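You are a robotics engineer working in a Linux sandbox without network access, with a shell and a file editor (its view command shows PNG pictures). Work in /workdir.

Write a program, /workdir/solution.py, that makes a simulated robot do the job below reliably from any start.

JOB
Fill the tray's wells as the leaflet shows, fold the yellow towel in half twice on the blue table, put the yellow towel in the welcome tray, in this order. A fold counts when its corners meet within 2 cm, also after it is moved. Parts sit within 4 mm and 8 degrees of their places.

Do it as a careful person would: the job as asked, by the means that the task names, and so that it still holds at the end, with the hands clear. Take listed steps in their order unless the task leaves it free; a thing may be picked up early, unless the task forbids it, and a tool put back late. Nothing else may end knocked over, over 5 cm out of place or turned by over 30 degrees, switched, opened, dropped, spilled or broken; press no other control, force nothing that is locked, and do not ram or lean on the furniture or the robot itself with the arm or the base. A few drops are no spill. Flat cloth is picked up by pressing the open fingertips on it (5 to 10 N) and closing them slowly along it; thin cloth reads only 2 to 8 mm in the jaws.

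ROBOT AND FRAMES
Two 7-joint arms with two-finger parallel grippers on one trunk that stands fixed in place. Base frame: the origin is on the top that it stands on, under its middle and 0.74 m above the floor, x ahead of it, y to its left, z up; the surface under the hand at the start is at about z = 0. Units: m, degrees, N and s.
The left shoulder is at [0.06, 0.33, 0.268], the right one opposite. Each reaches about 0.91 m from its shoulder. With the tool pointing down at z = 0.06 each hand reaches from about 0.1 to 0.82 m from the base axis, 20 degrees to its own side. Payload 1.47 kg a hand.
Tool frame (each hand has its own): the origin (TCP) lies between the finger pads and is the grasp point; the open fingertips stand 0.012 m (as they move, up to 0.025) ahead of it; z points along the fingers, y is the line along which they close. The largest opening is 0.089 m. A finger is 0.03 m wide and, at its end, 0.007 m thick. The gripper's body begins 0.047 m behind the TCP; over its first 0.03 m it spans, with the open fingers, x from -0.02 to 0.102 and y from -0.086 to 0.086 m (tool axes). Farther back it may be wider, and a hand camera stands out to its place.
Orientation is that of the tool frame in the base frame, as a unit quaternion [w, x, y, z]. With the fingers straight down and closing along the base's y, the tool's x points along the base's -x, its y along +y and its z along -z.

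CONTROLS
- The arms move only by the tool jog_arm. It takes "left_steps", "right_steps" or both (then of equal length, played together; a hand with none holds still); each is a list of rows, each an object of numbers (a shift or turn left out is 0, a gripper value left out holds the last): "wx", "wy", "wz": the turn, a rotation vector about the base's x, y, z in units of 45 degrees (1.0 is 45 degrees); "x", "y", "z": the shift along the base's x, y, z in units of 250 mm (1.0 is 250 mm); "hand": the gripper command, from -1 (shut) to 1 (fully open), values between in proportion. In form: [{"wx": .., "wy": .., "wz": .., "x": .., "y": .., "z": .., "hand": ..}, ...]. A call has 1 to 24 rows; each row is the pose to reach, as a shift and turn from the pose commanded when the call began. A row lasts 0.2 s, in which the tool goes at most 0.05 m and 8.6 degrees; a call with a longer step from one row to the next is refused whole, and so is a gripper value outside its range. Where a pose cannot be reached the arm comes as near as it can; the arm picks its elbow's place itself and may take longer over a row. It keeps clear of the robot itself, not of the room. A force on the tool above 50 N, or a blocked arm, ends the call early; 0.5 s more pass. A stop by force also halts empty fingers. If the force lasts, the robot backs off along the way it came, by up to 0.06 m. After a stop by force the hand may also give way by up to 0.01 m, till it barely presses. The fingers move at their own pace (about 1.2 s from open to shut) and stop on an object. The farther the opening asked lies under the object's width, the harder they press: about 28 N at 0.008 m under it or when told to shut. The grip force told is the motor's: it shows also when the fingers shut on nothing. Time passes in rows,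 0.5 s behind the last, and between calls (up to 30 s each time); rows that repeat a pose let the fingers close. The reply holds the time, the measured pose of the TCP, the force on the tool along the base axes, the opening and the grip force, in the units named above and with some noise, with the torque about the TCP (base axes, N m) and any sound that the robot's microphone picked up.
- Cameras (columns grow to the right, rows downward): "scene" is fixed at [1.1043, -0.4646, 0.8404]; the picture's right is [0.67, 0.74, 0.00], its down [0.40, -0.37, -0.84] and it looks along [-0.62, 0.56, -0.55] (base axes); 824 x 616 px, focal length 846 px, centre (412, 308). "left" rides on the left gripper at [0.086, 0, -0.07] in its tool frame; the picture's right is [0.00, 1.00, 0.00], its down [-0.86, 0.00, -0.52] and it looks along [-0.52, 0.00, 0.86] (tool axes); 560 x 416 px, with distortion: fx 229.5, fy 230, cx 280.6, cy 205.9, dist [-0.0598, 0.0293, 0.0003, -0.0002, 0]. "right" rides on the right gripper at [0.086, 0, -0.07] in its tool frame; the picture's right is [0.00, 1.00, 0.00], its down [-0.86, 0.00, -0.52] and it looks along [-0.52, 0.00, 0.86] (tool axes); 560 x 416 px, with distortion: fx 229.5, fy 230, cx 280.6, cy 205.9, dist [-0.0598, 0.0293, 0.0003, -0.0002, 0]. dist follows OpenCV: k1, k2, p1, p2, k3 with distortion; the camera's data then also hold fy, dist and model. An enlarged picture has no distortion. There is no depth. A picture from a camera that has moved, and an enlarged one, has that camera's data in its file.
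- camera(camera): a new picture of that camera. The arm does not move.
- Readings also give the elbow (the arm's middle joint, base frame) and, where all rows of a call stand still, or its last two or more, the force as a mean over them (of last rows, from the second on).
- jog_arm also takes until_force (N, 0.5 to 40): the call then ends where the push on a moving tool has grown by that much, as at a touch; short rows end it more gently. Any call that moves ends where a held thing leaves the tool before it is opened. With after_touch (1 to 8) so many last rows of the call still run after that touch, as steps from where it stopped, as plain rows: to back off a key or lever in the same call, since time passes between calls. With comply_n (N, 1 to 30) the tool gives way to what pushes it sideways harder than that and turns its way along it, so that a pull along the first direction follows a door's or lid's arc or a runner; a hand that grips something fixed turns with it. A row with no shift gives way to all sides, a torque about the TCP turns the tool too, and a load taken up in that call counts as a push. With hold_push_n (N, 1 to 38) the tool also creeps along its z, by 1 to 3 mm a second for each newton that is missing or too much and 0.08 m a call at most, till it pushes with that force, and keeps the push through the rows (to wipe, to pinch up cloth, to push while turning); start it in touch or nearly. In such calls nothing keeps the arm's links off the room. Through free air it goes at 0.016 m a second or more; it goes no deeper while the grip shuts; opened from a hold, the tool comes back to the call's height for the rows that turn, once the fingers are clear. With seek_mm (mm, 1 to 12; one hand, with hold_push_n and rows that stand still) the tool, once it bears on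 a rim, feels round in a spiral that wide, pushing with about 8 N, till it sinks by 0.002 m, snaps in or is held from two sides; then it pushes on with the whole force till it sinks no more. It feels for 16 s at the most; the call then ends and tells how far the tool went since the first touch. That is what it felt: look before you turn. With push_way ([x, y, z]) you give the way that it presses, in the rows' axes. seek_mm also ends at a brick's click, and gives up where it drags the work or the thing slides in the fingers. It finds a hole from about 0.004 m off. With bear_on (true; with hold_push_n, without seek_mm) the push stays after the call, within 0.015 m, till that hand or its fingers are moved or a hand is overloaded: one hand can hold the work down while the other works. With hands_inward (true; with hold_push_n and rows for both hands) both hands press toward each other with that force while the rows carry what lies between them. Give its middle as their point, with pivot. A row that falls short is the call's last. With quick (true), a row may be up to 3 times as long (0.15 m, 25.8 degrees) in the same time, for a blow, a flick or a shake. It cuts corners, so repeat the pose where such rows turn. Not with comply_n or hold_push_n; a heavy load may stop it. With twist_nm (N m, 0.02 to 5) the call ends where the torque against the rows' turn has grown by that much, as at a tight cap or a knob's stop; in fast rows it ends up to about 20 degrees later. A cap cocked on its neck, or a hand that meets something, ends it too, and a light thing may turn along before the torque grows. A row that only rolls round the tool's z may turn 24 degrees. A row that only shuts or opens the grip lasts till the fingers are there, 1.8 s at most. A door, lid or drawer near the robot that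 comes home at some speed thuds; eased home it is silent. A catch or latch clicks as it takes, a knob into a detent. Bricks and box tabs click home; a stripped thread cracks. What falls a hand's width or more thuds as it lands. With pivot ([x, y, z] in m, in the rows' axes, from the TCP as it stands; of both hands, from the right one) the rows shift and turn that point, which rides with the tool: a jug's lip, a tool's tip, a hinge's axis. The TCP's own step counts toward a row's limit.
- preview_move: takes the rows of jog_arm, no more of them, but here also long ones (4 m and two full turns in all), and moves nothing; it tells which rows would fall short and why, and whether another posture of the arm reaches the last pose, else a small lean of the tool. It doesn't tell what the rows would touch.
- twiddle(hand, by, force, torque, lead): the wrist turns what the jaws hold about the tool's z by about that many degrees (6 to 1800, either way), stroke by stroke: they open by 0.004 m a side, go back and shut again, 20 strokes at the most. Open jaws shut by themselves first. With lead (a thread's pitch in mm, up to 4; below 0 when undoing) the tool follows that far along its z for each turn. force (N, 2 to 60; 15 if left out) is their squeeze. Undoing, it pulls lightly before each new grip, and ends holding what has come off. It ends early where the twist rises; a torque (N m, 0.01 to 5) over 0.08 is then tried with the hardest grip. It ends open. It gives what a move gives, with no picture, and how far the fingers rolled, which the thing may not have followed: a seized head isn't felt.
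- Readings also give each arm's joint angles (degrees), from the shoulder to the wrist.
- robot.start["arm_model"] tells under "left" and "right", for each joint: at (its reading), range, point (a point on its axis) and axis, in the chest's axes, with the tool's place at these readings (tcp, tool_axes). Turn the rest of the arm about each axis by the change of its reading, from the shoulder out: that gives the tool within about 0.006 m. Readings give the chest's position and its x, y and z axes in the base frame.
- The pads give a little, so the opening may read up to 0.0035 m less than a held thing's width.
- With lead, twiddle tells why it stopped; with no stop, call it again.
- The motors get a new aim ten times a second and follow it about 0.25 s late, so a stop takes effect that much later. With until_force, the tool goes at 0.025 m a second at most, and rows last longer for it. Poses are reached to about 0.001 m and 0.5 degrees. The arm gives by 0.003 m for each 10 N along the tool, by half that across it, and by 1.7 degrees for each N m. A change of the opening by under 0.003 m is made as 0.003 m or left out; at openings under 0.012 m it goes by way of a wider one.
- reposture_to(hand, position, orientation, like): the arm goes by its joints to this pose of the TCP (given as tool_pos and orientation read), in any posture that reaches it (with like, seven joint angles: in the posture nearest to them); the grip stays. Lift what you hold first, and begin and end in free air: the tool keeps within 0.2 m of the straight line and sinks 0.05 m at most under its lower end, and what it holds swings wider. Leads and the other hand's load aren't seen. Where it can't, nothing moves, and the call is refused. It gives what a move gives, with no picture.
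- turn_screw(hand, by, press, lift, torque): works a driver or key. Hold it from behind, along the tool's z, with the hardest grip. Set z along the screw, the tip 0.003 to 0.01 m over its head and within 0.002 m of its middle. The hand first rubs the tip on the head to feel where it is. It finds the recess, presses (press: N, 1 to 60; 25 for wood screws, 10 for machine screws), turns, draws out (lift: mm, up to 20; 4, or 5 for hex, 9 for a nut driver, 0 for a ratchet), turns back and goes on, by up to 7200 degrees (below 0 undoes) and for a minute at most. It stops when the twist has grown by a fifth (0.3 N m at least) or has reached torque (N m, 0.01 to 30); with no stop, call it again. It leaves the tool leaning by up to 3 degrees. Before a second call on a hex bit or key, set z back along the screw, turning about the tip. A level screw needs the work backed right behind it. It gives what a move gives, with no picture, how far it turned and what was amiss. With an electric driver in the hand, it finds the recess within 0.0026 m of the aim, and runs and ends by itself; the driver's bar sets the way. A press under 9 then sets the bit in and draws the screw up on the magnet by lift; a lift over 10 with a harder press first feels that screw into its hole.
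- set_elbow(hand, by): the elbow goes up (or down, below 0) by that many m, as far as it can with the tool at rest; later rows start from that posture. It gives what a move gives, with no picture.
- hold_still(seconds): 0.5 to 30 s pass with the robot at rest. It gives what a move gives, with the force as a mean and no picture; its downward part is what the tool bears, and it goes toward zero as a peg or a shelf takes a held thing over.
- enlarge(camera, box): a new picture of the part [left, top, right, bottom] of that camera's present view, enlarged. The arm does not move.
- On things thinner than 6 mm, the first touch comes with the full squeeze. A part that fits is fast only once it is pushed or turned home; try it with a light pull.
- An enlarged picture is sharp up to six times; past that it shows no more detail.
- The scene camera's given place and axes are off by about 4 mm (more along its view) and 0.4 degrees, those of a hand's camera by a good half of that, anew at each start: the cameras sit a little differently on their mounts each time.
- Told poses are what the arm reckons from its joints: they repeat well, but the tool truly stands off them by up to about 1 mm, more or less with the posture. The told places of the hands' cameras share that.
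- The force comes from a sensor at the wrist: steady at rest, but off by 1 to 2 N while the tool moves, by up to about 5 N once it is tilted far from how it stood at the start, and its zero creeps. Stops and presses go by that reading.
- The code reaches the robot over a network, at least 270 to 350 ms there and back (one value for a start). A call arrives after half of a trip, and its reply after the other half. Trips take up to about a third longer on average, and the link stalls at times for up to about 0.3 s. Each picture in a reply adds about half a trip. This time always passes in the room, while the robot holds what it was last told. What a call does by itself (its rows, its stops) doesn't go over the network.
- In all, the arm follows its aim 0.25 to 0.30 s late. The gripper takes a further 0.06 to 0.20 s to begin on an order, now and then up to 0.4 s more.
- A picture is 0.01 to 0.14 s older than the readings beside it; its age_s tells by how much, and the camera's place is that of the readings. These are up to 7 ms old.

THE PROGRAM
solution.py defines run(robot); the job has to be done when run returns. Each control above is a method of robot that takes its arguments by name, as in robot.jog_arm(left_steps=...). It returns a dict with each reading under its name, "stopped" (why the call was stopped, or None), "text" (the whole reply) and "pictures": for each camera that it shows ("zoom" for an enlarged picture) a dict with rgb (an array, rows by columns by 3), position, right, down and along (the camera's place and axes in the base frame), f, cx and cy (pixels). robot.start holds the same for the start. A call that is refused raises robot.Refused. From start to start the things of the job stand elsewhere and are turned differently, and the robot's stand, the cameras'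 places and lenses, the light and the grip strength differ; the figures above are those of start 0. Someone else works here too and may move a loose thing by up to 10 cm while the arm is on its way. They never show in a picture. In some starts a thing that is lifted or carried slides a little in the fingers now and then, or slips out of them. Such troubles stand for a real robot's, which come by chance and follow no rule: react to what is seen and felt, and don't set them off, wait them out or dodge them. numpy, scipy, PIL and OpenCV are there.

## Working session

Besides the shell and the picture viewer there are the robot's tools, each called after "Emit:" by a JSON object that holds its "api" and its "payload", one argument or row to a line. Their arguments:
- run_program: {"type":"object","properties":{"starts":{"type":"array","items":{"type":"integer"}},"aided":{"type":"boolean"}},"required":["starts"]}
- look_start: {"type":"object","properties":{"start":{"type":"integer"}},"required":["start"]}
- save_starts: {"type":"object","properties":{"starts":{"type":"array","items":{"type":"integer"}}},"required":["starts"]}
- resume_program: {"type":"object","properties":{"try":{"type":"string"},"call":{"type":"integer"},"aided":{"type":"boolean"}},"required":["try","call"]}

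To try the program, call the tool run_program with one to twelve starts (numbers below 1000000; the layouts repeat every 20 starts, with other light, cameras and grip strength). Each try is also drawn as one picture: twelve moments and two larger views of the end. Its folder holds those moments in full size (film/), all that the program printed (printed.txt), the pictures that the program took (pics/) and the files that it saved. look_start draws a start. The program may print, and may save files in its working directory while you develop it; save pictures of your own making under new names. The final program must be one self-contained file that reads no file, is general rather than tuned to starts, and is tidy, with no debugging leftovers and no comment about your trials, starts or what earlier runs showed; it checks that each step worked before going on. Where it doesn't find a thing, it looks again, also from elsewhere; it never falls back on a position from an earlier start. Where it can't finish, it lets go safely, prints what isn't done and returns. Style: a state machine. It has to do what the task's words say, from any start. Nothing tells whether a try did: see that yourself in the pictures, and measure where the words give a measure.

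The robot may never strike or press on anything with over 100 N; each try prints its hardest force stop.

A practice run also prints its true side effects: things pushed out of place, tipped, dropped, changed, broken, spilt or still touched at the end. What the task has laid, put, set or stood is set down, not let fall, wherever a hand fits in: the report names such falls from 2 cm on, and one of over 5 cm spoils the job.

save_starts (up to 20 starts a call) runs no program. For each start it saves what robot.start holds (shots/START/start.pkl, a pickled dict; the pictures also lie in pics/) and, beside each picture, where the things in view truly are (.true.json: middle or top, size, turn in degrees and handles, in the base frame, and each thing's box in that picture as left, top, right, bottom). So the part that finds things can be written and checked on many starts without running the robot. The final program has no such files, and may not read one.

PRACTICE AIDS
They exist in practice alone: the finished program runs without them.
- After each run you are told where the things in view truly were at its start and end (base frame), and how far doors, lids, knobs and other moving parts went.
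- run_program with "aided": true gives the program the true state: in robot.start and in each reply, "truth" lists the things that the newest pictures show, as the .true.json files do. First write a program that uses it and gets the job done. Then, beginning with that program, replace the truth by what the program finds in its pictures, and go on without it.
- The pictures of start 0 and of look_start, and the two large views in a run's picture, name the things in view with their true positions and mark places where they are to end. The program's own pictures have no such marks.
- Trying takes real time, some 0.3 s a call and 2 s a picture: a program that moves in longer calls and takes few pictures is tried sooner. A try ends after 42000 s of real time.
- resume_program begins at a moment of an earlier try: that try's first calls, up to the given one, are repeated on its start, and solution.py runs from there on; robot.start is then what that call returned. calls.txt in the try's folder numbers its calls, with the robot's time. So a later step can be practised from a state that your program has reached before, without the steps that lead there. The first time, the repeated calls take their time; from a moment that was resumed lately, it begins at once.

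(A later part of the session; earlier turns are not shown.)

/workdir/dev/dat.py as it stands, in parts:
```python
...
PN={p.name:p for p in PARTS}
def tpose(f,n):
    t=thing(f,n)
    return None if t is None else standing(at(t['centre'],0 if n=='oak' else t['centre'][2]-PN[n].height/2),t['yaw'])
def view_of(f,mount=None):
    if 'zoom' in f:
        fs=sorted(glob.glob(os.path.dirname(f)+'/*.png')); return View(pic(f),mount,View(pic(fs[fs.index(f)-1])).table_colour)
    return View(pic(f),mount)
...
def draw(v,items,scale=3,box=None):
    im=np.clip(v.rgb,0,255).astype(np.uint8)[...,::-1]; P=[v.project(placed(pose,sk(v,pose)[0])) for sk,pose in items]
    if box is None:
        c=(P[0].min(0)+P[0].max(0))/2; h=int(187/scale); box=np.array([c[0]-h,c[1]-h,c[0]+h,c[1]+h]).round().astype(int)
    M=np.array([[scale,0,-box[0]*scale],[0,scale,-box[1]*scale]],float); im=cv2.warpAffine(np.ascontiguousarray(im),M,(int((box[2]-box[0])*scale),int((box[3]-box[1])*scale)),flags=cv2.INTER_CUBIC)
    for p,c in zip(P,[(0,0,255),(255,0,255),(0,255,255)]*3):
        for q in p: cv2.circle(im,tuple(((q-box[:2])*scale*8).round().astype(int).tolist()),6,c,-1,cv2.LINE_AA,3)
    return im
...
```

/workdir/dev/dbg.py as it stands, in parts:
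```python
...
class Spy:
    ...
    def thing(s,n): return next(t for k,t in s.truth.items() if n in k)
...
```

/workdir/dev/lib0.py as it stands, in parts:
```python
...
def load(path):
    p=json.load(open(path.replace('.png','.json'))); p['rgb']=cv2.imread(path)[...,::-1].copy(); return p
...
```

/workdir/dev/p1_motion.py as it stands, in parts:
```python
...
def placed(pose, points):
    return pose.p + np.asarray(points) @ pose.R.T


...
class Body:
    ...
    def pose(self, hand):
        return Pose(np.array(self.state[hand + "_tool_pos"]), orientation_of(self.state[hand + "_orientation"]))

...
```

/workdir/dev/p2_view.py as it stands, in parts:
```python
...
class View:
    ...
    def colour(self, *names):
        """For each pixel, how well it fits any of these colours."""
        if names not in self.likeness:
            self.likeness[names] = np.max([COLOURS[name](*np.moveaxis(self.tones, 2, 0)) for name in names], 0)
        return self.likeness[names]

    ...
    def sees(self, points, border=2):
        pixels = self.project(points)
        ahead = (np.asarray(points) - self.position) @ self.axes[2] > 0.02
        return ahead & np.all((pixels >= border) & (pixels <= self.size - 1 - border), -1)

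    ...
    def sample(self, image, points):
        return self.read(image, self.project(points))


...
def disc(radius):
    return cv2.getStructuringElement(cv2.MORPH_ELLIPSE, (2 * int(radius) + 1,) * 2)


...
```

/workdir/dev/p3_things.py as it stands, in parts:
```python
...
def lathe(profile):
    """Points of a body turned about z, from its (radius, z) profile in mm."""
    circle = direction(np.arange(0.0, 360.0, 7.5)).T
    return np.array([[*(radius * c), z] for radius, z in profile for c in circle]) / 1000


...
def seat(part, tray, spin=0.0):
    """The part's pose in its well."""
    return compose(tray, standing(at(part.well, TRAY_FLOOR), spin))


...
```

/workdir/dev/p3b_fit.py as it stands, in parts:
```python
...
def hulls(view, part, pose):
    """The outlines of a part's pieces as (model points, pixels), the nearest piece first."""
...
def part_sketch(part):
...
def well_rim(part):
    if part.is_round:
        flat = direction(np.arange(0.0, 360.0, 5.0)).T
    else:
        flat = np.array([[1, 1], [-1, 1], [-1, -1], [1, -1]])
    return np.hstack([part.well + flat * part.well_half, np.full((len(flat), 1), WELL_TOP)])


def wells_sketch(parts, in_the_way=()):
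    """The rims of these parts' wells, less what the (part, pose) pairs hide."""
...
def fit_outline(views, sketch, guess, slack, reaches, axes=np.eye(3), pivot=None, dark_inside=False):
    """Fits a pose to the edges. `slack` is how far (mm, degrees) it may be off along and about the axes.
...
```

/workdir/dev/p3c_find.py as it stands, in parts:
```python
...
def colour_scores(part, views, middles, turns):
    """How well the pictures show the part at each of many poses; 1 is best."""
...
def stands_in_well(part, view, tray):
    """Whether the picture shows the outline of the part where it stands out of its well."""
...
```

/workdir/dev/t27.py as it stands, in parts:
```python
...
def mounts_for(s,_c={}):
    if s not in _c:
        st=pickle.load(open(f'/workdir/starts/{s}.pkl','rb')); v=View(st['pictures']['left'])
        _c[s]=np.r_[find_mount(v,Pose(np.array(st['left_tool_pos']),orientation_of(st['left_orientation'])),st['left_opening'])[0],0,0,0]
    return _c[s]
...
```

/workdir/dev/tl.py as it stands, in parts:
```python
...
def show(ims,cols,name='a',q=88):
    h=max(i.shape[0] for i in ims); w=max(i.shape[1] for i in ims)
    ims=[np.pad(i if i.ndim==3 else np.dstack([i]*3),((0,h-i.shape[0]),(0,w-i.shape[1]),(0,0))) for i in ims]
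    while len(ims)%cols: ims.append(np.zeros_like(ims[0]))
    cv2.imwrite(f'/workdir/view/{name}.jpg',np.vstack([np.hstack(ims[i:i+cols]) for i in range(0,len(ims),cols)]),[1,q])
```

```bash
cd /workdir/dev; cat dbg.py dat.py mm.py; ls | tr '\n' ' '; ls ../runs | tr '\n' ' '; ls ../runs/037_start5 ../runs/037_start5/pics | head -40
```

```text
import time, numpy as np, pickle, json, os
class Spy:
    """dev wrapper: logs every call to log.txt, keeps truth"""
    def __init__(s,robot):
        s._r=robot; s.start=robot.start; s.Refused=robot.Refused; s.t0=time.time(); s.f=open('log.txt','w'); s.truth={}; s.n=0; s.last=robot.start; s._tr(robot.start); s.lastpic=None
    def _tr(s,r):
        for t in r.get('truth') or []: s.truth[t['name']]=t
    def thing(s,n): return next(t for k,t in s.truth.items() if n in k)
    def log(s,*a): print(*a,file=s.f,flush=True)
    def __getattr__(s,name):
        def f(**k):
            s.n+=1
            d={a:(len(v) if a.endswith('steps') else v) for a,v in k.items() if a not in('like','orientation','position')}
            try: r=getattr(s._r,name)(**k)
            except s.Refused as e: s.log(s.n,name,d,'REFUSED',e); raise
            s._tr(r); x=''
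            if 'left_tool_pos' in r:
                s.last=r
                for h in ('left','right'):
                    if h+'_steps' in k or k.get('hand')==h: x+=f" |{h[0]} {r[h+'_tool_pos']} o={r[h+'_opening']} F={r[h+'_ft_force']} e={r[h+'_elbow'][0]:.2f}"
            ex=[l[:150] for l in r['text'].split('\n') if any(w in l for w in ['reach','sound','heard','short','stopped','first touch','hardest'])]
            s.log(f"{s.n} t={s.last['t']:.0f}/{time.time()-s.t0:.0f}",name,d,x,*ex)
            if r.get('pictures') and r.get('truth'):
                import glob
                fs=sorted(glob.glob('pics/*.png'))
                if fs: json.dump(r['truth'],open(fs[-1].replace('.png','.true.json'),'w'))
            if s.corner_zoom and name=='camera' and k['camera']!='scene': s.zoom_corner(k['camera'],r)
            if s.watch and name=='jog_arm': s.zoom(s.last[s.watch+'_tool_pos'])
            return r
        return f
    corner_zoom=False
    def zoom_corner(s,cam,r):
        from p2_view import View
        try: C=np.array(s.thing('towel')['own_corners'])
        except StopIteration: return
        v=View(r['pictures'][cam]); d=np.linalg.norm(C-v.position,axis=1); p=C[d<d.min()+0.05].mean(0)
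        if d.min()<0.26 and v.sees(p,30):
            c=np.clip(v.project(p),[72,54],[488,362]); s.enlarge(camera=cam,box=[int(c[0]-72),int(c[1]-54),int(c[0]+72),int(c[1]+54)])
    watch=None; scene=None; half=0.15
    def zoom(s,p,half=None):
        from p2_view import View
        if s.scene is None: s.scene=View(s.camera(camera='scene')['pictures']['scene'])
        v=s.scene; p=np.array(p)-[0,0,0.03]; c=v.project(p); h=(half or s.half)*v.focal[0]/np.linalg.norm(p-v.position)
        c=np.clip(c,[h*4/3,h],[824-h*4/3,616-h])
        s.enlarge(camera='scene',box=[int(c[0]-h*4/3),int(c[1]-h),int(c[0]+h*4/3),int(c[1]+h)])
        try: s.log('[C',(np.array(s.thing('towel')['own_corners'])*1000).round().astype(int).tolist())
        except StopIteration: pass
    def towel(s,m='',cam='scene',show=True):
        s.camera(camera=cam); t=s.thing('towel'); C=np.array(t['own_corners'])
        msg=f"[{s.last['t']:.0f}/{time.time()-s.t0:.0f}] {m} C={(C*1000).round().astype(int).tolist()} open={t['lies_open']} top={t['top_z']} o={s.last['left_opening']},{s.last['right_opening']}"
        s.log(msg)
        if show: print(msg,flush=True)
        return C
from tl import *
import re
def notes(run='011',kind=None,name=None):
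    out=[]
    for d in sorted(glob.glob(f'/workdir/runs/{run}_*'),key=lambda d:int(d.split('start')[1])):
        fs=[f for f in sorted(glob.glob(d+'/pics/*.png')) if not os.path.basename(f).startswith('000')]; k=-1
        for l in open(d+'/log.txt'):
            w=l.split()
            if len(w)>2 and w[2] in('camera','enlarge'): k+=1
            if w[0]=='#' and (kind is None or w[1]==kind) and (name is None or w[2]==name):
                if k<len(fs): out.append((int(d.split('start')[1]),w[1],w[2],fs[k]))
    return out
def tru(f):
    p=f.replace('.png','.true.json')
    return json.load(open(p)) if os.path.exists(p) else []
def thing(f,n): return next((t for t in tru(f) if n in t['name']),None)
from p3c_find import *
PN={p.name:p for p in PARTS}
def tpose(f,n):
    t=thing(f,n)
    return None if t is None else standing(at(t['centre'],0 if n=='oak' else t['centre'][2]-PN[n].height/2),t['yaw'])
def view_of(f,mount=None):
    if 'zoom' in f:
        fs=sorted(glob.glob(os.path.dirname(f)+'/*.png')); return View(pic(f),mount,View(pic(fs[fs.index(f)-1])).table_colour)
    return View(pic(f),mount)
def tool_of(v):
    A=np.array([[0,1,0],[-0.857,0,-0.515],[-0.515,0,0.857]]); R=v.told_axes.T@Rotation.from_matrix(A).as_matrix(); return Pose(v.told_position-R@CAMERA_IN_TOOL,R)
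def draw(v,items,scale=3,box=None):
    im=np.clip(v.rgb,0,255).astype(np.uint8)[...,::-1]; P=[v.project(placed(pose,sk(v,pose)[0])) for sk,pose in items]
    if box is None:
        c=(P[0].min(0)+P[0].max(0))/2; h=int(187/scale); box=np.array([c[0]-h,c[1]-h,c[0]+h,c[1]+h]).round().astype(int)
    M=np.array([[scale,0,-box[0]*scale],[0,scale,-box[1]*scale]],float); im=cv2.warpAffine(np.ascontiguousarray(im),M,(int((box[2]-box[0])*scale),int((box[3]-box[1])*scale)),flags=cv2.INTER_CUBIC)
    for p,c in zip(P,[(0,0,255),(255,0,255),(0,255,255)]*3):
        for q in p: cv2.circle(im,tuple(((q-box[:2])*scale*8).round().astype(int).tolist()),6,c,-1,cv2.LINE_AA,3)
    return im
MO=pickle.load(open('/workdir/dev/mounts2.pkl','rb'))
S12=(0,2,4,5,6,8,9,10,11,12,14,17)
def cam_of(f): return 'left' if 'left' in os.path.basename(f) or 'zoom' in f else 'right' if 'right' in os.path.basename(f) else 'scene'
def mview(s,f): return view_of(f,MO.get((s,cam_of(f))))
def survey_files(s): return [x for x in sorted(glob.glob(f'/workdir/runs/011_start{s}/pics/*.png')) if '000' not in os.path.basename(x)][:4]
import sys,glob,cv2,numpy as np,os
cols=int(sys.argv[1]); fs=[]
for a in sys.argv[2:]:
    run,pat,sl=(a.split('/')+['',':'])[:3]; sl=sl or ':'
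    for d in (sorted(glob.glob(f'/workdir/runs/{run}*'),key=lambda d:int(d.split('start')[1])) if run!='last' else sorted(glob.glob('/workdir/runs/*'))[-1:]):
        f=[f for f in sorted(glob.glob(d+'/pics/*.png')) if not os.path.basename(f).startswith('000') and any(p in os.path.basename(f) for p in pat.split(','))]
        try: x=eval('f['+sl+']')
        except IndexError: continue
        fs+=x if isinstance(x,list) else [x]
w=int(os.environ.get('W',1600))//cols; h=w*3//4; ims=[]
for f in fs:
    im=cv2.resize(cv2.imread(f),(w,h),interpolation=cv2.INTER_AREA); cv2.putText(im,f.split('/')[3].replace('_start','s')+' '+os.path.basename(f)[:-4],(4,16),0,0.5,(0,0,255),1); ims.append(im)
while len(ims)%cols: ims.append(np.zeros_like(ims[0]))
cv2.imwrite('/workdir/view/a.jpg',np.vstack([np.hstack(ims[i:i+cols]) for i in range(0,len(ims),cols)]),[1,88]); print(len(fs))
__pycache__ dat.py dbg.py go.py kin.py lg lib0.py lying.pkl mm.py mock.py mont.py mounts.pkl mounts2.pkl p1_motion.py p2_view.py p3_things.py p3b_fit.py p3c_find.py p4_plan.py p5_outline.py p6_parts.py p7_towel.py prevq.pkl t1.py t10.py t11.py t12.py t13.py t14.py t15.py t16.py t17.py t18.py t19.py t2.py t20.py t21.py t22.py t23.py t24.py t25.py t26.py t27.py t28.py t29.py t3.py t30.py t31.py t32.py t33.py t4.py t5.py t6.py t7.py t8.py t9.py tl.py variant.txt x1.py x10.py x11.py x12.py x13.py x14.py x15.py x16.py x17.py x18.py x19.py x2.py x20.py x21.py x22.py x3.py x4.py x5.py x6.py x7.py x8.py x9.py 002_start1 003_start1 004_start1 005_start1 006_start1 007_start13 007_start16 007_start3 007_start7 008_start1 009_start1 010_start1 011_start0 011_start10 011_start11 011_start12 011_start14 011_start17 011_start2 011_start4 011_start5 011_start6 011_start8 011_start9 012_start3 012_start7 013_start1 014_start1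 015_start1 016_start1 017_start1 018_start1 019_start1 020_start1 021_start1 022_start1 023_start1 024_start1 025_start1 026_start1 027_start1 028_start1 029_start1 030_start1 030_start13 030_start15 030_start16 030_start18 030_start19 030_start3 030_start7 031_start1 032_start1 033_start1 034_start1 035_start1 036_start1 037_start0 037_start10 037_start12 037_start13 037_start2 037_start3 037_start4 037_start5 037_start6 037_start7 037_start8 037_start9 ../runs/037_start5:
calls.txt
film
film.png
log.txt
pics
printed.txt
solution.py

../runs/037_start5/pics:
000_left.json
000_left.png
000_right.json
000_right.png
000_scene.json
000_scene.png
013_left.json
013_left.png
013_left.true.json
014_right.json
014_right.png
014_right.true.json
019_left.json
019_left.png
019_left.true.json
024_left.json
024_left.png
024_left.true.json
038_left.json
038_left.png
038_left.true.json
040_left.json
040_left.png
040_left.true.json
047_left.json
047_left.png
047_left.true.json
050_left.json
050_left.png
050_left.true.json
```

```bash
cd /workdir/dev; cat t27.py | head -30; cat tl.py; ./lg 037_start5 200 | sed -n 1,70p; python3 -c "
import json;print(json.load(open('/workdir/runs/037_start5/pics/050_left.true.json')))"
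```

```text
from dat import *
import time,sys
def mounts_for(s,_c={}):
    if s not in _c:
        st=pickle.load(open(f'/workdir/starts/{s}.pkl','rb')); v=View(st['pictures']['left'])
        _c[s]=np.r_[find_mount(v,Pose(np.array(st['left_tool_pos']),orientation_of(st['left_orientation'])),st['left_opening'])[0],0,0,0]
    return _c[s]
def held_pics(runs=('011','030')):
    out=[]
    for r in runs:
        for d in sorted(glob.glob(f'/workdir/runs/{r}_*')):
            s=int(d.split('start')[1])
            for f in sorted(glob.glob(d+'/pics/*left.png')):
                for p in PARTS:
                    t=thing(f,p.name)
                    if t and t['centre'][2]-p.height/2>0.025 and t['tilt']<2 and t['centre'][1]>0.35:
                        c=json.load(open(f.replace('.png','.json')))
                        if np.linalg.norm(np.array(c['position'])-t['centre'])<0.16: out.append((s,f,p))
    return out
if __name__=='__main__':
    H=held_pics(); print(len(H)); t0=time.time(); E={p.name:[] for p in PARTS}; rng=np.random.default_rng(0)
    for s,f,p in H:
        v=view_of(f,mounts_for(s)); tool=tool_of(v); P=tpose(f,p.name)
        sl=rng.choice([0,0,0.004,0.008,0.013])
        hold=compose(inverse(raised(P,sl)),tool)
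        q=part_in_hand(p,v,tool,hold)
        if q is None: print('none',s,os.path.basename(f),p.name,sl); continue
        e=downward(heading(tool.R[:,1])+90).T@(q.p-P.p)*1000; E[p.name].append(e)
        if abs(e[2])>3.5: print(s,f[14:17],os.path.basename(f),p.name,sl,e.round(1))
    for n,e in E.items(): print(n,len(e),np.median(e,0).round(1),np.std(e,0).round(1))
from p2_view import *
import glob,json,os,pickle,sys
np.set_printoptions(precision=4,suppress=True,linewidth=160)
def pic(path):
    p=json.load(open(path.replace('.png','.json'))); p['rgb']=cv2.imread(path)[...,::-1].copy(); return p
def run_dir(r='last'): return sorted(glob.glob('/workdir/runs/*'))[-1] if r=='last' else sorted(glob.glob(f'/workdir/runs/{r}*'))[-1]
def pics(r,pat=''): return [f for f in sorted(glob.glob(run_dir(r)+'/pics/*.png')) if pat in os.path.basename(f)]
def topview(v,g,z=0.004,ticks=0.1):
    im=np.clip(v.sample(v.rgb,g.points(z)),0,255).astype(np.uint8)[...,::-1].copy()
    if ticks:
        for x in np.arange(0,0.6,ticks):
            for y in np.arange(-0.5,1,ticks): cv2.drawMarker(im,tuple(int(round(c)) for c in g.to_cell([x,y])),(0,0,255) if abs(y)<1e-6 else (0,0,0),0,5)
    return im
def show(ims,cols,name='a',q=88):
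    h=max(i.shape[0] for i in ims); w=max(i.shape[1] for i in ims)
    ims=[np.pad(i if i.ndim==3 else np.dstack([i]*3),((0,h-i.shape[0]),(0,w-i.shape[1]),(0,0))) for i in ims]
    while len(ims)%cols: ims.append(np.zeros_like(ims[0]))
    cv2.imwrite(f'/workdir/view/{name}.jpg',np.vstack([np.hstack(ims[i:i+cols]) for i in range(0,len(ims),cols)]),[1,q])
# SURVEY 0
1 t=0/5 preview_move {left24}  left hand would fall short: row 24 (row 24: joint 1, 7 at its end (1 is at the shoulder); short by 0.0 m and 94.0 degrees; another posture of the arm 
2 t=0/10 preview_move {left24}  left hand would fall short: row 24 (row 24: joint 1, 7 at its end (1 is at the shoulder); short by 0.0 m and 94.0 degrees; another posture of the arm 
3 t=5/21 reposture_to {'hand': 'left'}  |l [0.4245, 0.577, 0.3199] o=0.0888 F=[0.0, 0.0, -0.1] e=0.08
4 t=5/22 preview_move {left2}  every row is in reach
5 t=5/26 preview_move {right24}  right hand would fall short: row 23, 24 (row 23: joint 1, 7 at its end (1 is at the shoulder); short by 0.001 m and 91.0 degrees; another posture of t
6 t=5/30 preview_move {right24}  right hand would fall short: row 23, 24 (row 23: joint 1, 7 at its end (1 is at the shoulder); short by 0.001 m and 91.0 degrees; another posture of t
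7 t=9/35 {right4}  |r [0.4594, -0.1441, 0.26] o=0.0888 F=[-0.1, 0.0, 0.5] e=0.07
8 t=14/48 reposture_to {'hand': 'right'}  |r [0.4592, -0.1445, 0.3198] o=0.0888 F=[-0.1, 0.0, -0.1] e=0.13
9 t=14/49 preview_move {right2}  every row is in reach
10 t=15/53 {left2, right2}  |l [0.43, 0.5797, 0.3205] o=0.0888 F=[0.0, -0.1, -0.4] e=0.08 |r [0.4298, -0.1198, 0.3203] o=0.0888 F=[0.1, 0.3, 0.3] e=0.11
13 t=15/58 preview_move {left9}  every row is in reach
14 t=15/59 preview_move {right13}  every row is in reach
15 t=21/69 {left12, right12}  |l [0.4293, 0.2202, 0.3196] o=0.0888 F=[0.0, 0.2, -0.2] e=0.07 |r [0.3308, -0.6196, 0.3201] o=0.0888 F=[-0.1, 0.0, 0.1] e=0.02
# CHOOSE 16
# TAKE 16
17 t=26/85 reposture_to {'hand': 'left'}  |l [0.4589, 0.1437, 0.2593] o=0.0888 F=[-0.1, -0.2, 0.0] e=0.08
18 t=26/87 preview_move {left14}  every row is in reach
19 t=29/93 {left9}  |l [0.2112, -0.0157, 0.14] o=0.0781 F=[-0.3, 0.0, -0.3] e=0.04
21 t=31/99 {left1}  |l [0.211, -0.0184, 0.1262] o=0.0781 F=[0.1, -0.1, 0.1] e=0.05
22 t=34/106 {left2, 'until_force': 6}  |l [0.2102, -0.0189, 0.0616] o=0.0781 F=[-0.2, 0.0, 0.2] e=0.09
23 t=36/112 {left1}  |l [0.2103, -0.019, 0.0616] o=0.054 F=[-0.1, -0.2, 0.3] e=0.09
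24 t=39/122 {left8}  |l [0.2105, -0.0178, 0.1775] o=0.054 F=[0.3, -0.1, -0.9] e=0.03
# SEAT 24
25 t=39/126 preview_move {left24}  left hand would fall short: row 17, 18, 19, 20, 21, 22, 23, 24 (row 17: joint 2, 7 at its end (1 is at the shoulder); short by 0.005 m and 23.0 degree
26 t=39/131 preview_move {left24}  left hand would fall short: row 17, 18, 19, 20, 21, 22, 23, 24 (row 17: joint 7 at its end (1 is at the shoulder); short by 0.005 m and 33.0 degrees; 
27 t=42/145 {left7}  |l [0.4587, 0.1426, 0.2603] o=0.054 F=[-0.3, -0.2, -0.9] e=0.08
28 t=46/161 reposture_to {'hand': 'left'}  |l [0.3714, 0.6404, 0.2605] o=0.0544 F=[-0.2, -0.4, -1.1] e=0.08
29 t=46/162 preview_move {left6}  every row is in reach
30 t=48/168 {left3}  |l [0.3874, 0.6662, 0.1819] o=0.0544 F=[0.1, 0.0, -1.0] e=0.10
32 t=51/178 {left3}  |l [0.3853, 0.6664, 0.1139] o=0.0544 F=[-0.4, -0.1, -1.0] e=0.12
34 t=52/185 {left1}  |l [0.3866, 0.6647, 0.1094] o=0.0544 F=[0.1, -0.2, -1.0] e=0.12
35 t=55/196 {left2, 'until_force': 3}  |l [0.3864, 0.6651, 0.0748] o=0.0544 F=[-0.1, -0.5, 0.7] e=0.13 STOP 2 left: 
36 t=56/200 {left1}  |l [0.3864, 0.6652, 0.0748] o=0.0677 F=[0.0, -0.2, 0.0] e=0.13
37 t=58/203 {left3}  |l [0.3866, 0.6655, 0.1407] o=0.0677 F=[0.0, -0.2, -0.3] e=0.11
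39 t=58/210 preview_move {left14}  every row is in reach
40 t=62/219 {left13}  |l [0.2723, 0.6947, 0.2295] o=0.0677 F=[-0.2, 0.6, 0.3] e=0.06
42 t=62/223 preview_move {left8}  every row is in reach
43 t=66/228 {left7}  |l [0.2728, 0.6943, 0.2303] o=0.0677 F=[0.0, -0.3, -0.2] e=0.07
# CHOOSE 44
# SEARCH 44
45 t=66/231 preview_move {left12}  every row is in reach
46 t=69/237 {left11}  |l [0.386, 0.6653, 0.2798] o=0.0677 F=[-0.3, -0.1, 0.0] e=0.10
48 t=69/246 preview_move {left7}  every row is in reach
49 t=74/250 {left6}  |l [0.3787, 0.6978, 0.2002] o=0.0677 F=[-0.5, -0.1, 0.3] e=0.12
# CHOOSE 50
# TAKE 50
51 t=74/259 preview_move {left13}  every row is in reach
52 t=80/265 {left6}  |l [0.378, 0.6564, 0.1442] o=0.0777 F=[-0.1, 0.0, -0.3] e=0.08
# CHOOSE 53
# SEARCH 53
54 t=80/277 preview_move {left6}  every row is in reach
55 t=86/283 {left5}  |l [0.3712, 0.6411, 0.28] o=0.0777 F=[0.2, -0.1, 0.5] e=0.09
57 t=86/290 preview_move {left7}  every row is in reach
58 t=91/294 {left6}  |l [0.3793, 0.698, 0.1996] o=0.0777 F=[-0.3, -0.2, 0.0] e=0.13
# CHOOSE 59
# TAKE 59
60 t=91/302 preview_move {left13}  every row is in reach
61 t=96/305 {left7}  |l [0.3834, 0.6631, 0.1429] o=0.0777 F=[-0.3, 0.0, 0.1] e=0.14
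# CHOOSE 62
# SEARCH 62
63 t=96/309 preview_move {left5}  every row is in reach
64 t=100/313 {left4}  |l [0.3752, 0.655, 0.279] o=0.0777 F=[-0.1, -0.2, 0.0] e=0.09
66 t=100/320 preview_move {left7}  every row is in reach
67 t=105/326 {left6}  |l [0.3761, 0.6948, 0.2006] o=0.0777 F=[-0.3, 0.0, 0.3] e=0.12
# CHOOSE 68
# CHOOSE 68
# SEARCH 68
69 t=105/333 preview_move {left7}  every row is in reach
70 t=110/336 {left6}  |l [0.3851, 0.6645, 0.2806] o=0.0777 F=[-0.1, -0.4, -0.2] e=0.10
[{'name': 'oak welcome tray', 'centre': [0.248, 0.593, 0.017], 'size': [0.3, 0.32, 0.034], 'yaw': -104.0, 'tilt': 0, 'foot_top_z': [0.0, 0.034]}, {'name': 'blue tooth tumbler', 'centre': [0.387, 0.665, 0.049], 'size': [0.058, 0.055, 0.085], 'yaw': 130.0, 'tilt': 0, 'foot_top_z': [0.006, 0.091]}, {'name': 'little shampoo bottle', 'centre': [0.409, 0.096, 0.039], 'size': [0.031, 0.031, 0.078], 'yaw': -29.0, 'tilt': 0, 'foot_top_z': [0.0, 0.078]}, {'name': 'little gel bottle', 'centre': [0.424, 0.011, 0.043], 'size': [0.028, 0.028, 0.085], 'yaw': -124.0, 'tilt': 0, 'foot_top_z': [0.0, 0.085]}, {'name': 'little lotion bottle', 'centre': [0.479, 0.168, 0.046], 'size': [0.026, 0.026, 0.092], 'yaw': 62.0, 'tilt': 0, 'foot_top_z': [0.0, 0.092]}, {'name': 'wrapped rose soap', 'centre': [0.411, -0.125, 0.031], 'size': [0.049, 0.019, 0.062], 'yaw': -126.0, 'tilt': 0, 'foot_top_z': [0.0, 0.062]}, {'name': 'yellow towel', 'centre': [0.298, 0.215, 0.022], 'corners': [[0.284, 0.357, 0.013], [0.217, 0.152, 0.008], [0.374, 0.067, 0.003], [0.321, 0.342, 0.017]], 'top_z': 0.063, 'own_corners': [[0.217, 0.152, 0.008], [0.317, 0.3, 0.003], [0.284, 0.246, 0.063], [0.374, 0.067, 0.003]], 'lies_open': 0.25}, {'name': 'blue table', 'top': [0.17, 0.3, 0.0], 'size': [1.34, 0.68], 'yaw': 90.0}, {'name': 'welcome tray', 'top':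 [0.239, 0.556, 0.006], 'size': [0.204, 0.3], 'yaw': -104.0}, {'name': 'welcome tray leaflet', 'centre': [-0.065, 0.691, 0.133], 'size': [0.42, 0.193, 0.265], 'yaw': 91.0, 'tilt': 0, 'foot_top_z': [0.0, 0.265]}]
```

```bash
cd /workdir/dev; cat > t34.py <<'E'
from t27 import *
ims=[]
for s,names in ((5,['038','040','047','050']),(3,None),(7,None),(9,None)):
    d=f'/workdir/runs/037_start{s}'
    fs=[f for f in sorted(glob.glob(d+'/pics/*left.png')) if thing(f,'tumbler') and thing(f,'oak') and abs(thing(f,'tumbler')['foot_top_z'][0]-0.006)<0.002]
    for f in fs[:4]:
        v=view_of(f,mounts_for(s)); p=PN['tumbler']; tr=tpose(f,'oak'); pose=seat(p,tr)
        print(s,os.path.basename(f),round(stands_in_well(p,v,tr),2),round(colour_scores(p,[v],placed(pose,[p.middle]),pose.R[None])[0],2),(tpose(f,'tumbler').p-pose.p))
        ims.append(draw(v,[(part_sketch(p),pose)],2)[:370,:370])
show(ims,4)
E
python3 t34.py
```

```text
5 047_left.png 0.73 0.2 [ 0.0017 -0.0009  0.0007]
5 050_left.png 0.73 0.17 [ 0.0017 -0.0009  0.0007]
5 054_left.png 0.84 0.27 [ 0.0017 -0.0009  0.0007]
5 058_left.png 0.95 0.46 [ 0.0017 -0.0009  0.0007]
3 046_left.png 0.68 0.11 [-0.001  -0.0005  0.0007]
3 049_left.png 0.78 0.24 [-0.001  -0.0005  0.0007]
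3 053_left.png 0.71 0.34 [-0.001  -0.0005  0.0007]
3 060_left.png 0.0 0.0 [-0.001  -0.0005  0.0007]
7 044_left.png 0.8 0.07 [-0.0004  0.001   0.0007]
7 048_left.png 0.76 0.02 [-0.0004  0.001   0.0007]
7 051_left.png 0.84 0.14 [-0.0004  0.001   0.0007]
7 060_left.png 0.0 0.0 [-0.0004  0.001   0.0007]
9 034_left.png 0.49 0.15 [ 0.0002 -0.0008  0.0007]
9 038_left.png 0.0 0.0 [ 0.0002 -0.0008  0.0007]Traceback (most recent call last):
  File "/workdir/dev/t34.py", line 9, in <module>
    ims.append(draw(v,[(part_sketch(p),pose)],2)[:370,:370])
               ~~~~^^^^^^^^^^^^^^^^^^^^^^^^^^^^^
  File "/workdir/dev/dat.py", line 31, in draw
    c=(P[0].min(0)+P[0].max(0))/2; h=int(187/scale); box=np.array([c[0]-h,c[1]-h,c[0]+h,c[1]+h]).round().astype(int)
       ~~~~~~~~^^^
    return umr_minimum(a, axis, None, out, keepdims, initial, where)
ValueError: zero-size array to reduction operation minimum which has no identity
```

View /workdir/view/a.jpg

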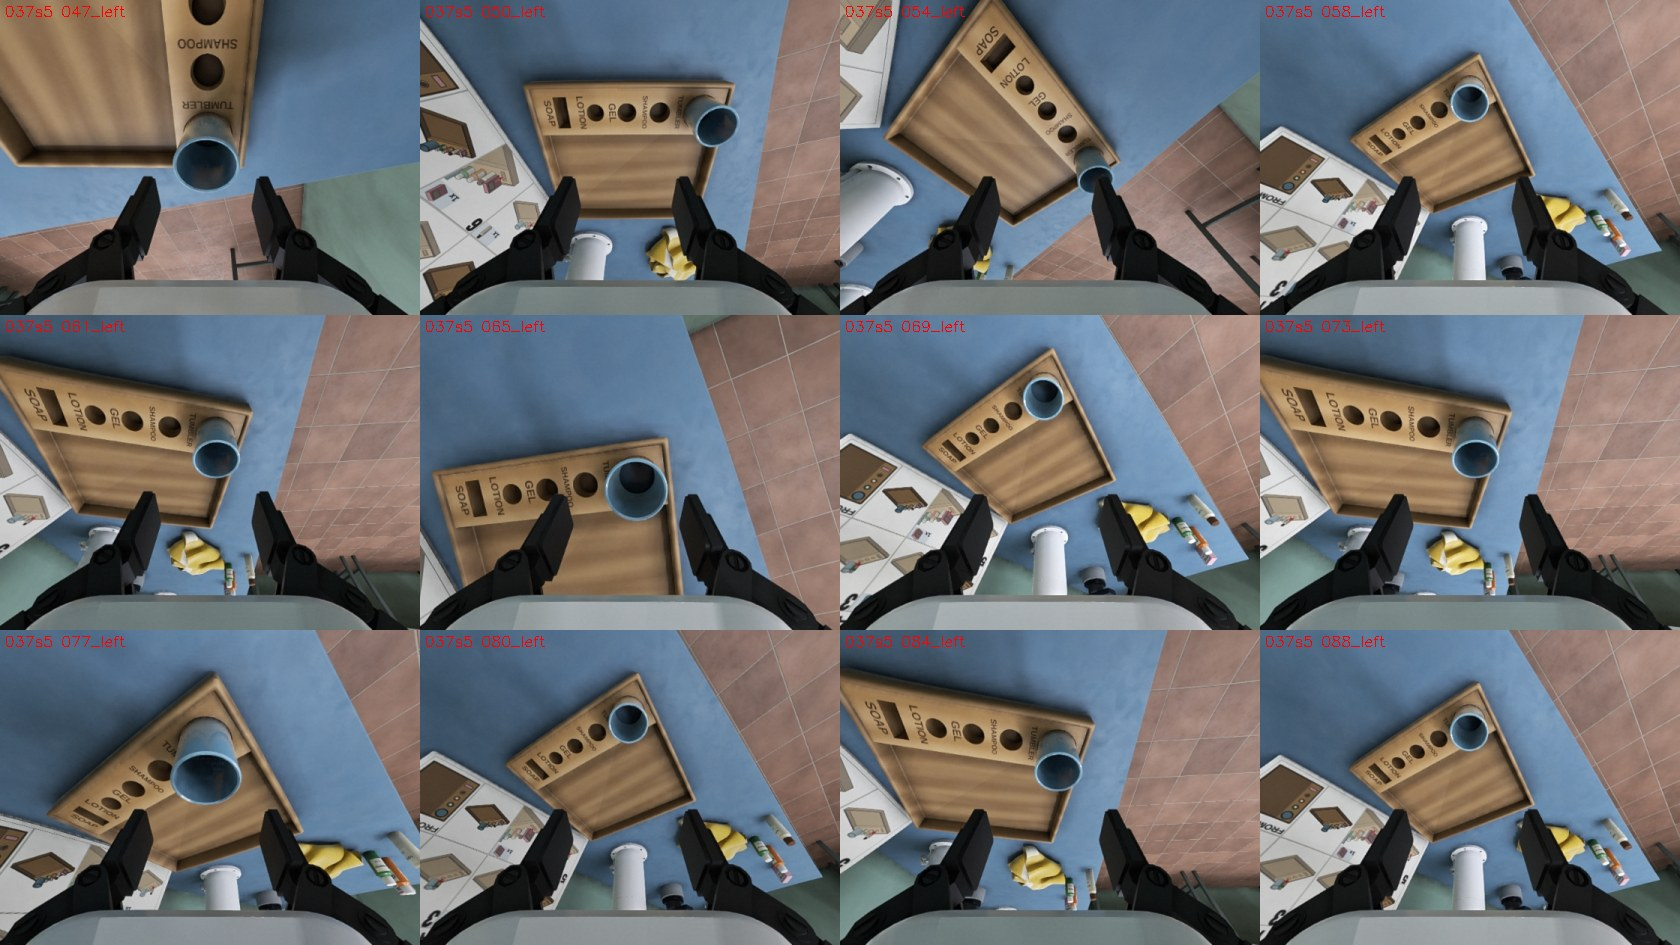

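```bash
cd /workdir/dev; cat > t34.py <<'E'
from t27 import *
from multiprocessing import Pool
def crown(part,view,tray,top):
    def sketch(view, pose):
        points, normals = part_sketch(part)(view, pose)
        shown = (points[:, 2] > max(WELL_TOP,part.height-top)) & (view.sample(view.colour("black"), placed(pose, points)) < 0.5)
        return points[shown], normals[shown]
    fits = [fit_outline([view], sketch, seat(part, Pose(tray.p + shift, tray.R)), [2, 2, 0.5, 0.5, 0.5, 1], (3, 2, 1))
            for shift in 0.003 * np.array([[0, 0, 0], [1, 0, 0], [-1, 0, 0], [0, 1, 0], [0, -1, 0]])]
    return max(fits,key=lambda f:f[1])
def ringcol(part,view,pose):
    if part.name=='tumbler':
        pts=placed(pose,lathe([(26.9,84.6)])); vis=view.sample(view.colour('black'),pts)<0.5
        return float(view.sample(view.colour('blue'),pts)[vis].mean()) if vis.any() else 0
    return colour_scores(part,[view],placed(pose,[part.middle]),pose.R[None])[0]
def work(a):
    s,f=a; out=[]
    tr=tpose(f,'oak')
    if tr is None: return out
    c=np.array(json.load(open(f.replace('.png','.json')))['position'])
    v=None; rng=np.random.default_rng(hash(f)%1000)
    for p in PARTS:
        pose=seat(p,tr)
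        if np.linalg.norm(c-pose.p)>0.33: continue
        v=v or view_of(f,mounts_for(s))
        if not v.sees(placed(pose,p.points),4).all(): continue
        t=thing(f,p.name)
        if t is None: lab=0
        else:
            d=np.linalg.norm(np.array(t['centre'])-placed(pose,p.middle))
            lab=1 if d<0.004 else 0 if d>0.06 else 2
        if lab==0 and rng.random()>0.25: continue
        e=Pose(tr.p+at(rng.normal(size=2)*0.0015,0),tr.R)
        ps,sup=crown(p,v,e,0.02)
        out.append((s,f,p.name,lab,stands_in_well(p,v,e),sup,ringcol(p,v,ps),colour_scores(p,[v],placed(ps,[p.middle]),ps.R[None])[0],float(np.linalg.norm(c-pose.p))))
    return out
if __name__=='__main__':
    A=[(int(d.split('start')[1]),f) for r in('030','037') for d in sorted(glob.glob(f'/workdir/runs/{r}_*')) for f in sorted(glob.glob(d+'/pics/*left.png')) if os.path.exists(f.replace('.png','.true.json'))]
    print(len(A)); R=sum(Pool(2).map(work,A,8),[]); pickle.dump(R,open('seated.pkl','wb'))
    for p in PARTS:
        for lab in (1,0,2):
            X=np.array([r[4:8] for r in R if r[2]==p.name and r[3]==lab])
            if len(X): print(p.name,lab,len(X),*[np.percentile(X[:,k],[2,10,50] if lab==1 else [50,90,100]).round(2) for k in range(4)])
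E
time python3 t34.py
```

```text
1055
tumbler 1 221 [0.37 0.47 0.72] [0.33 0.43 0.71] [0.   0.   0.09] [0.   0.   0.18]
tumbler 0 7 [0.31 0.39 0.4 ] [0.31 0.39 0.41] [0.12 0.19 0.23] [-0.01  0.01  0.02]
tumbler 2 22 [0.39 0.45 0.47] [0.34 0.4  0.43] [0.43 0.74 0.84] [-0.    0.29  0.35]
shampoo 1 202 [0.33 0.43 0.81] [0.29 0.39 0.8 ] [0.05 0.13 0.48] [0.05 0.13 0.48]
shampoo 0 30 [0.45 0.55 0.6 ] [0.5  0.65 0.87] [0.   0.   0.05] [0.   0.   0.05]
shampoo 2 31 [0.55 0.59 0.7 ] [0.56 0.64 0.9 ] [0.2  0.47 0.78] [0.2  0.47 0.78]
gel 1 159 [0.34 0.44 0.73] [0.31 0.4  0.77] [0.07 0.22 0.47] [0.07 0.22 0.47]
gel 0 21 [0.46 0.55 0.56] [0.5  0.59 0.69] [0.06 0.12 0.24] [0.06 0.12 0.24]
gel 2 19 [0.55 0.6  0.65] [0.58 0.62 0.69] [0.41 0.51 0.59] [0.41 0.51 0.59]
lotion 1 103 [0.41 0.48 0.91] [0.54 0.63 0.93] [-0.15 -0.09  0.34] [-0.15 -0.09  0.34]
lotion 0 29 [0.43 0.52 0.61] [0.48 0.63 0.78] [0.   0.1  0.58] [0.   0.1  0.58]
lotion 2 19 [0.6  0.69 0.75] [0.58 0.65 0.69] [0.1  0.28 0.39] [0.1  0.28 0.39]
soap 1 33 [0.73 0.78 0.93] [0.75 0.84 0.93] [0.27 0.43 0.65] [0.27 0.43 0.65]
soap 0 30 [0.63 0.77 0.81] [0.63 0.77 0.83] [0. 0. 0.] [0. 0. 0.]
soap 2 26 [0.61 0.66 0.68] [0.61 0.65 0.66] [0.26 0.4  0.55] [0.26 0.4  0.55]
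real	0m44.540s
user	1m24.301s
sys	0m1.904s
```

```bash
cd /workdir/dev; cat > t34.py <<'E'
from t27 import *
from multiprocessing import Pool
def open_well(part,view,tray):
    covers=[pixels for _,pixels in hulls(view,part,seat(part,tray))]
    def sketch(view,pose):
        points,normals=wells_sketch([part])(view,pose)
        shown=view.sample(view.colour("black"), placed(pose, points)+0.0) < 2
        return points[shown],normals[shown]
    fits=[fit_outline([view],sketch,Pose(tray.p+shift,tray.R),[2,2,0.5,0.15,0.15,0.3],(3,2,1),dark_inside=True) for shift in 0.003*np.array([[0, 0, 0], [1, 0, 0], [-1, 0, 0], [0, 1, 0], [0, -1, 0]])]
    pose,sup=max(fits,key=lambda f:f[1])
    rim=well_rim(part); 
    if not part.is_round: rim=np.vstack([np.linspace(a,b,12) for a,b in zip(rim,np.roll(rim,1,0))])
    c=at(part.well,WELL_TOP); out=rim+0.004*(rim-c)/np.linalg.norm(rim-c,axis=1,keepdims=True)
    oak=view.sample(view.colour('oak'),placed(pose,out))
    inner=view.sample(view.tones,placed(pose,c+0.6*(rim-c)))
    outer=view.sample(view.tones,placed(pose,out))
    return sup,float(oak.mean()),float(np.median(outer[:,2])-np.percentile(inner[:,2],70))
def work(a):
    s,f=a; out=[]
    tr=tpose(f,'oak')
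    if tr is None: return out
    c=np.array(json.load(open(f.replace('.png','.json')))['position'])
    v=None; rng=np.random.default_rng(len(f)+int(f[-12:-9]))
    for p in PARTS:
        pose=seat(p,tr)
        if np.linalg.norm(c-pose.p)>0.36: continue
        v=v or view_of(f,mounts_for(s))
        if not v.sees(placed(pose,p.points),4).all(): continue
        if v.sample(cv2.dilate(cv2.morphologyEx((v.colour('black')>0.5).astype(np.float32),cv2.MORPH_OPEN,disc(2)),disc(2)),placed(pose,p.points)).mean()>0.3 and 0: continue
        t=thing(f,p.name)
        if t is None: lab=0
        else:
            d=np.linalg.norm(np.array(t['centre'])-placed(pose,p.middle))
            lab=1 if d<0.004 else 0 if d>0.06 else 2
        e=Pose(tr.p+at(rng.normal(size=2)*0.001,0),tr.R)
        out.append((s,f,p.name,lab,stands_in_well(p,v,e),*open_well(p,v,e),float(np.linalg.norm(c-pose.p))))
    return out
if __name__=='__main__':
    A=[(int(d.split('start')[1]),f) for r in('030','037') for d in sorted(glob.glob(f'/workdir/runs/{r}_*')) for f in sorted(glob.glob(d+'/pics/*left.png')) if os.path.exists(f.replace('.png','.true.json'))]
    print(len(A)); R=sum(Pool(2).map(work,A,8),[]); pickle.dump(R,open('seated.pkl','wb'))
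    for p in PARTS:
        for lab in (1,0):
            X=np.array([r[4:8] for r in R if r[2]==p.name and r[3]==lab])
            if len(X): print(p.name,lab,len(X),*[np.percentile(X[:,k],[5,25,50,75,95,100]).round(2) for k in range(4)])
E
time python3 t34.py
```

```text
1055
tumbler 1 264 [0.41 0.58 0.73 0.86 0.95 1.  ] [0.12 0.25 0.41 0.49 0.56 0.68] [0.01 0.16 0.46 0.56 0.63 0.72] [-0.92 -0.55 -0.3  -0.11  0.26  1.38]
tumbler 0 20 [0.26 0.3  0.32 0.36 0.39 0.44] [0.66 0.74 0.75 0.78 0.89 1.  ] [0.58 0.73 0.75 0.78 0.86 1.  ] [0.29 0.49 0.6  0.7  0.76 0.79]
shampoo 1 227 [0.33 0.51 0.81 0.92 0.98 1.  ] [0.09 0.27 0.39 0.51 0.7  0.8 ] [0.   0.26 0.48 0.6  0.69 0.96] [-0.83 -0.47 -0.14  0.21  0.61  1.23]
shampoo 0 106 [0.29 0.38 0.43 0.47 0.54 0.61] [0.97 1.   1.   1.   1.   1.  ] [0.9 1.  1.  1.  1.  1. ] [0.81 0.92 1.05 1.2  1.47 1.83]
gel 1 171 [0.41 0.55 0.79 0.91 0.96 1.  ] [0.16 0.3  0.45 0.57 0.72 0.87] [0.   0.07 0.49 0.74 0.79 0.89] [-0.54 -0.26 -0.05  0.16  0.52  1.43]
gel 0 102 [0.35 0.39 0.43 0.48 0.56 0.61] [0.86 1.   1.   1.   1.   1.  ] [0.74 1.   1.   1.   1.   1.  ] [0.83 0.96 1.07 1.18 1.62 1.79]
lotion 1 111 [0.42 0.64 0.92 0.97 1.   1.  ] [0.27 0.36 0.49 0.58 0.67 0.83] [0.   0.24 0.69 0.77 0.9  0.95] [-0.41 -0.26 -0.07  0.02  0.24  0.34]
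lotion 0 111 [0.35 0.38 0.43 0.48 0.56 0.66] [0.99 1.   1.   1.   1.   1.  ] [0.83 1.   1.   1.   1.   1.  ] [0.94 1.04 1.16 1.29 1.77 1.98]
soap 1 36 [0.77 0.9  0.94 0.97 1.   1.  ] [0.35 0.55 0.62 0.74 0.84 0.85] [0.43 0.59 0.61 0.63 0.66 0.72] [-0.44 -0.21  0.03  0.34  0.58  0.6 ]
soap 0 117 [0.33 0.48 0.6  0.69 0.76 0.83] [0.97 1.   1.   1.   1.   1.  ] [0.87 1.   1.   1.   1.   1.  ] [0.8  0.91 1.03 1.19 1.6  1.87]
real	0m52.960s
user	1m44.046s
sys	0m0.914s
```

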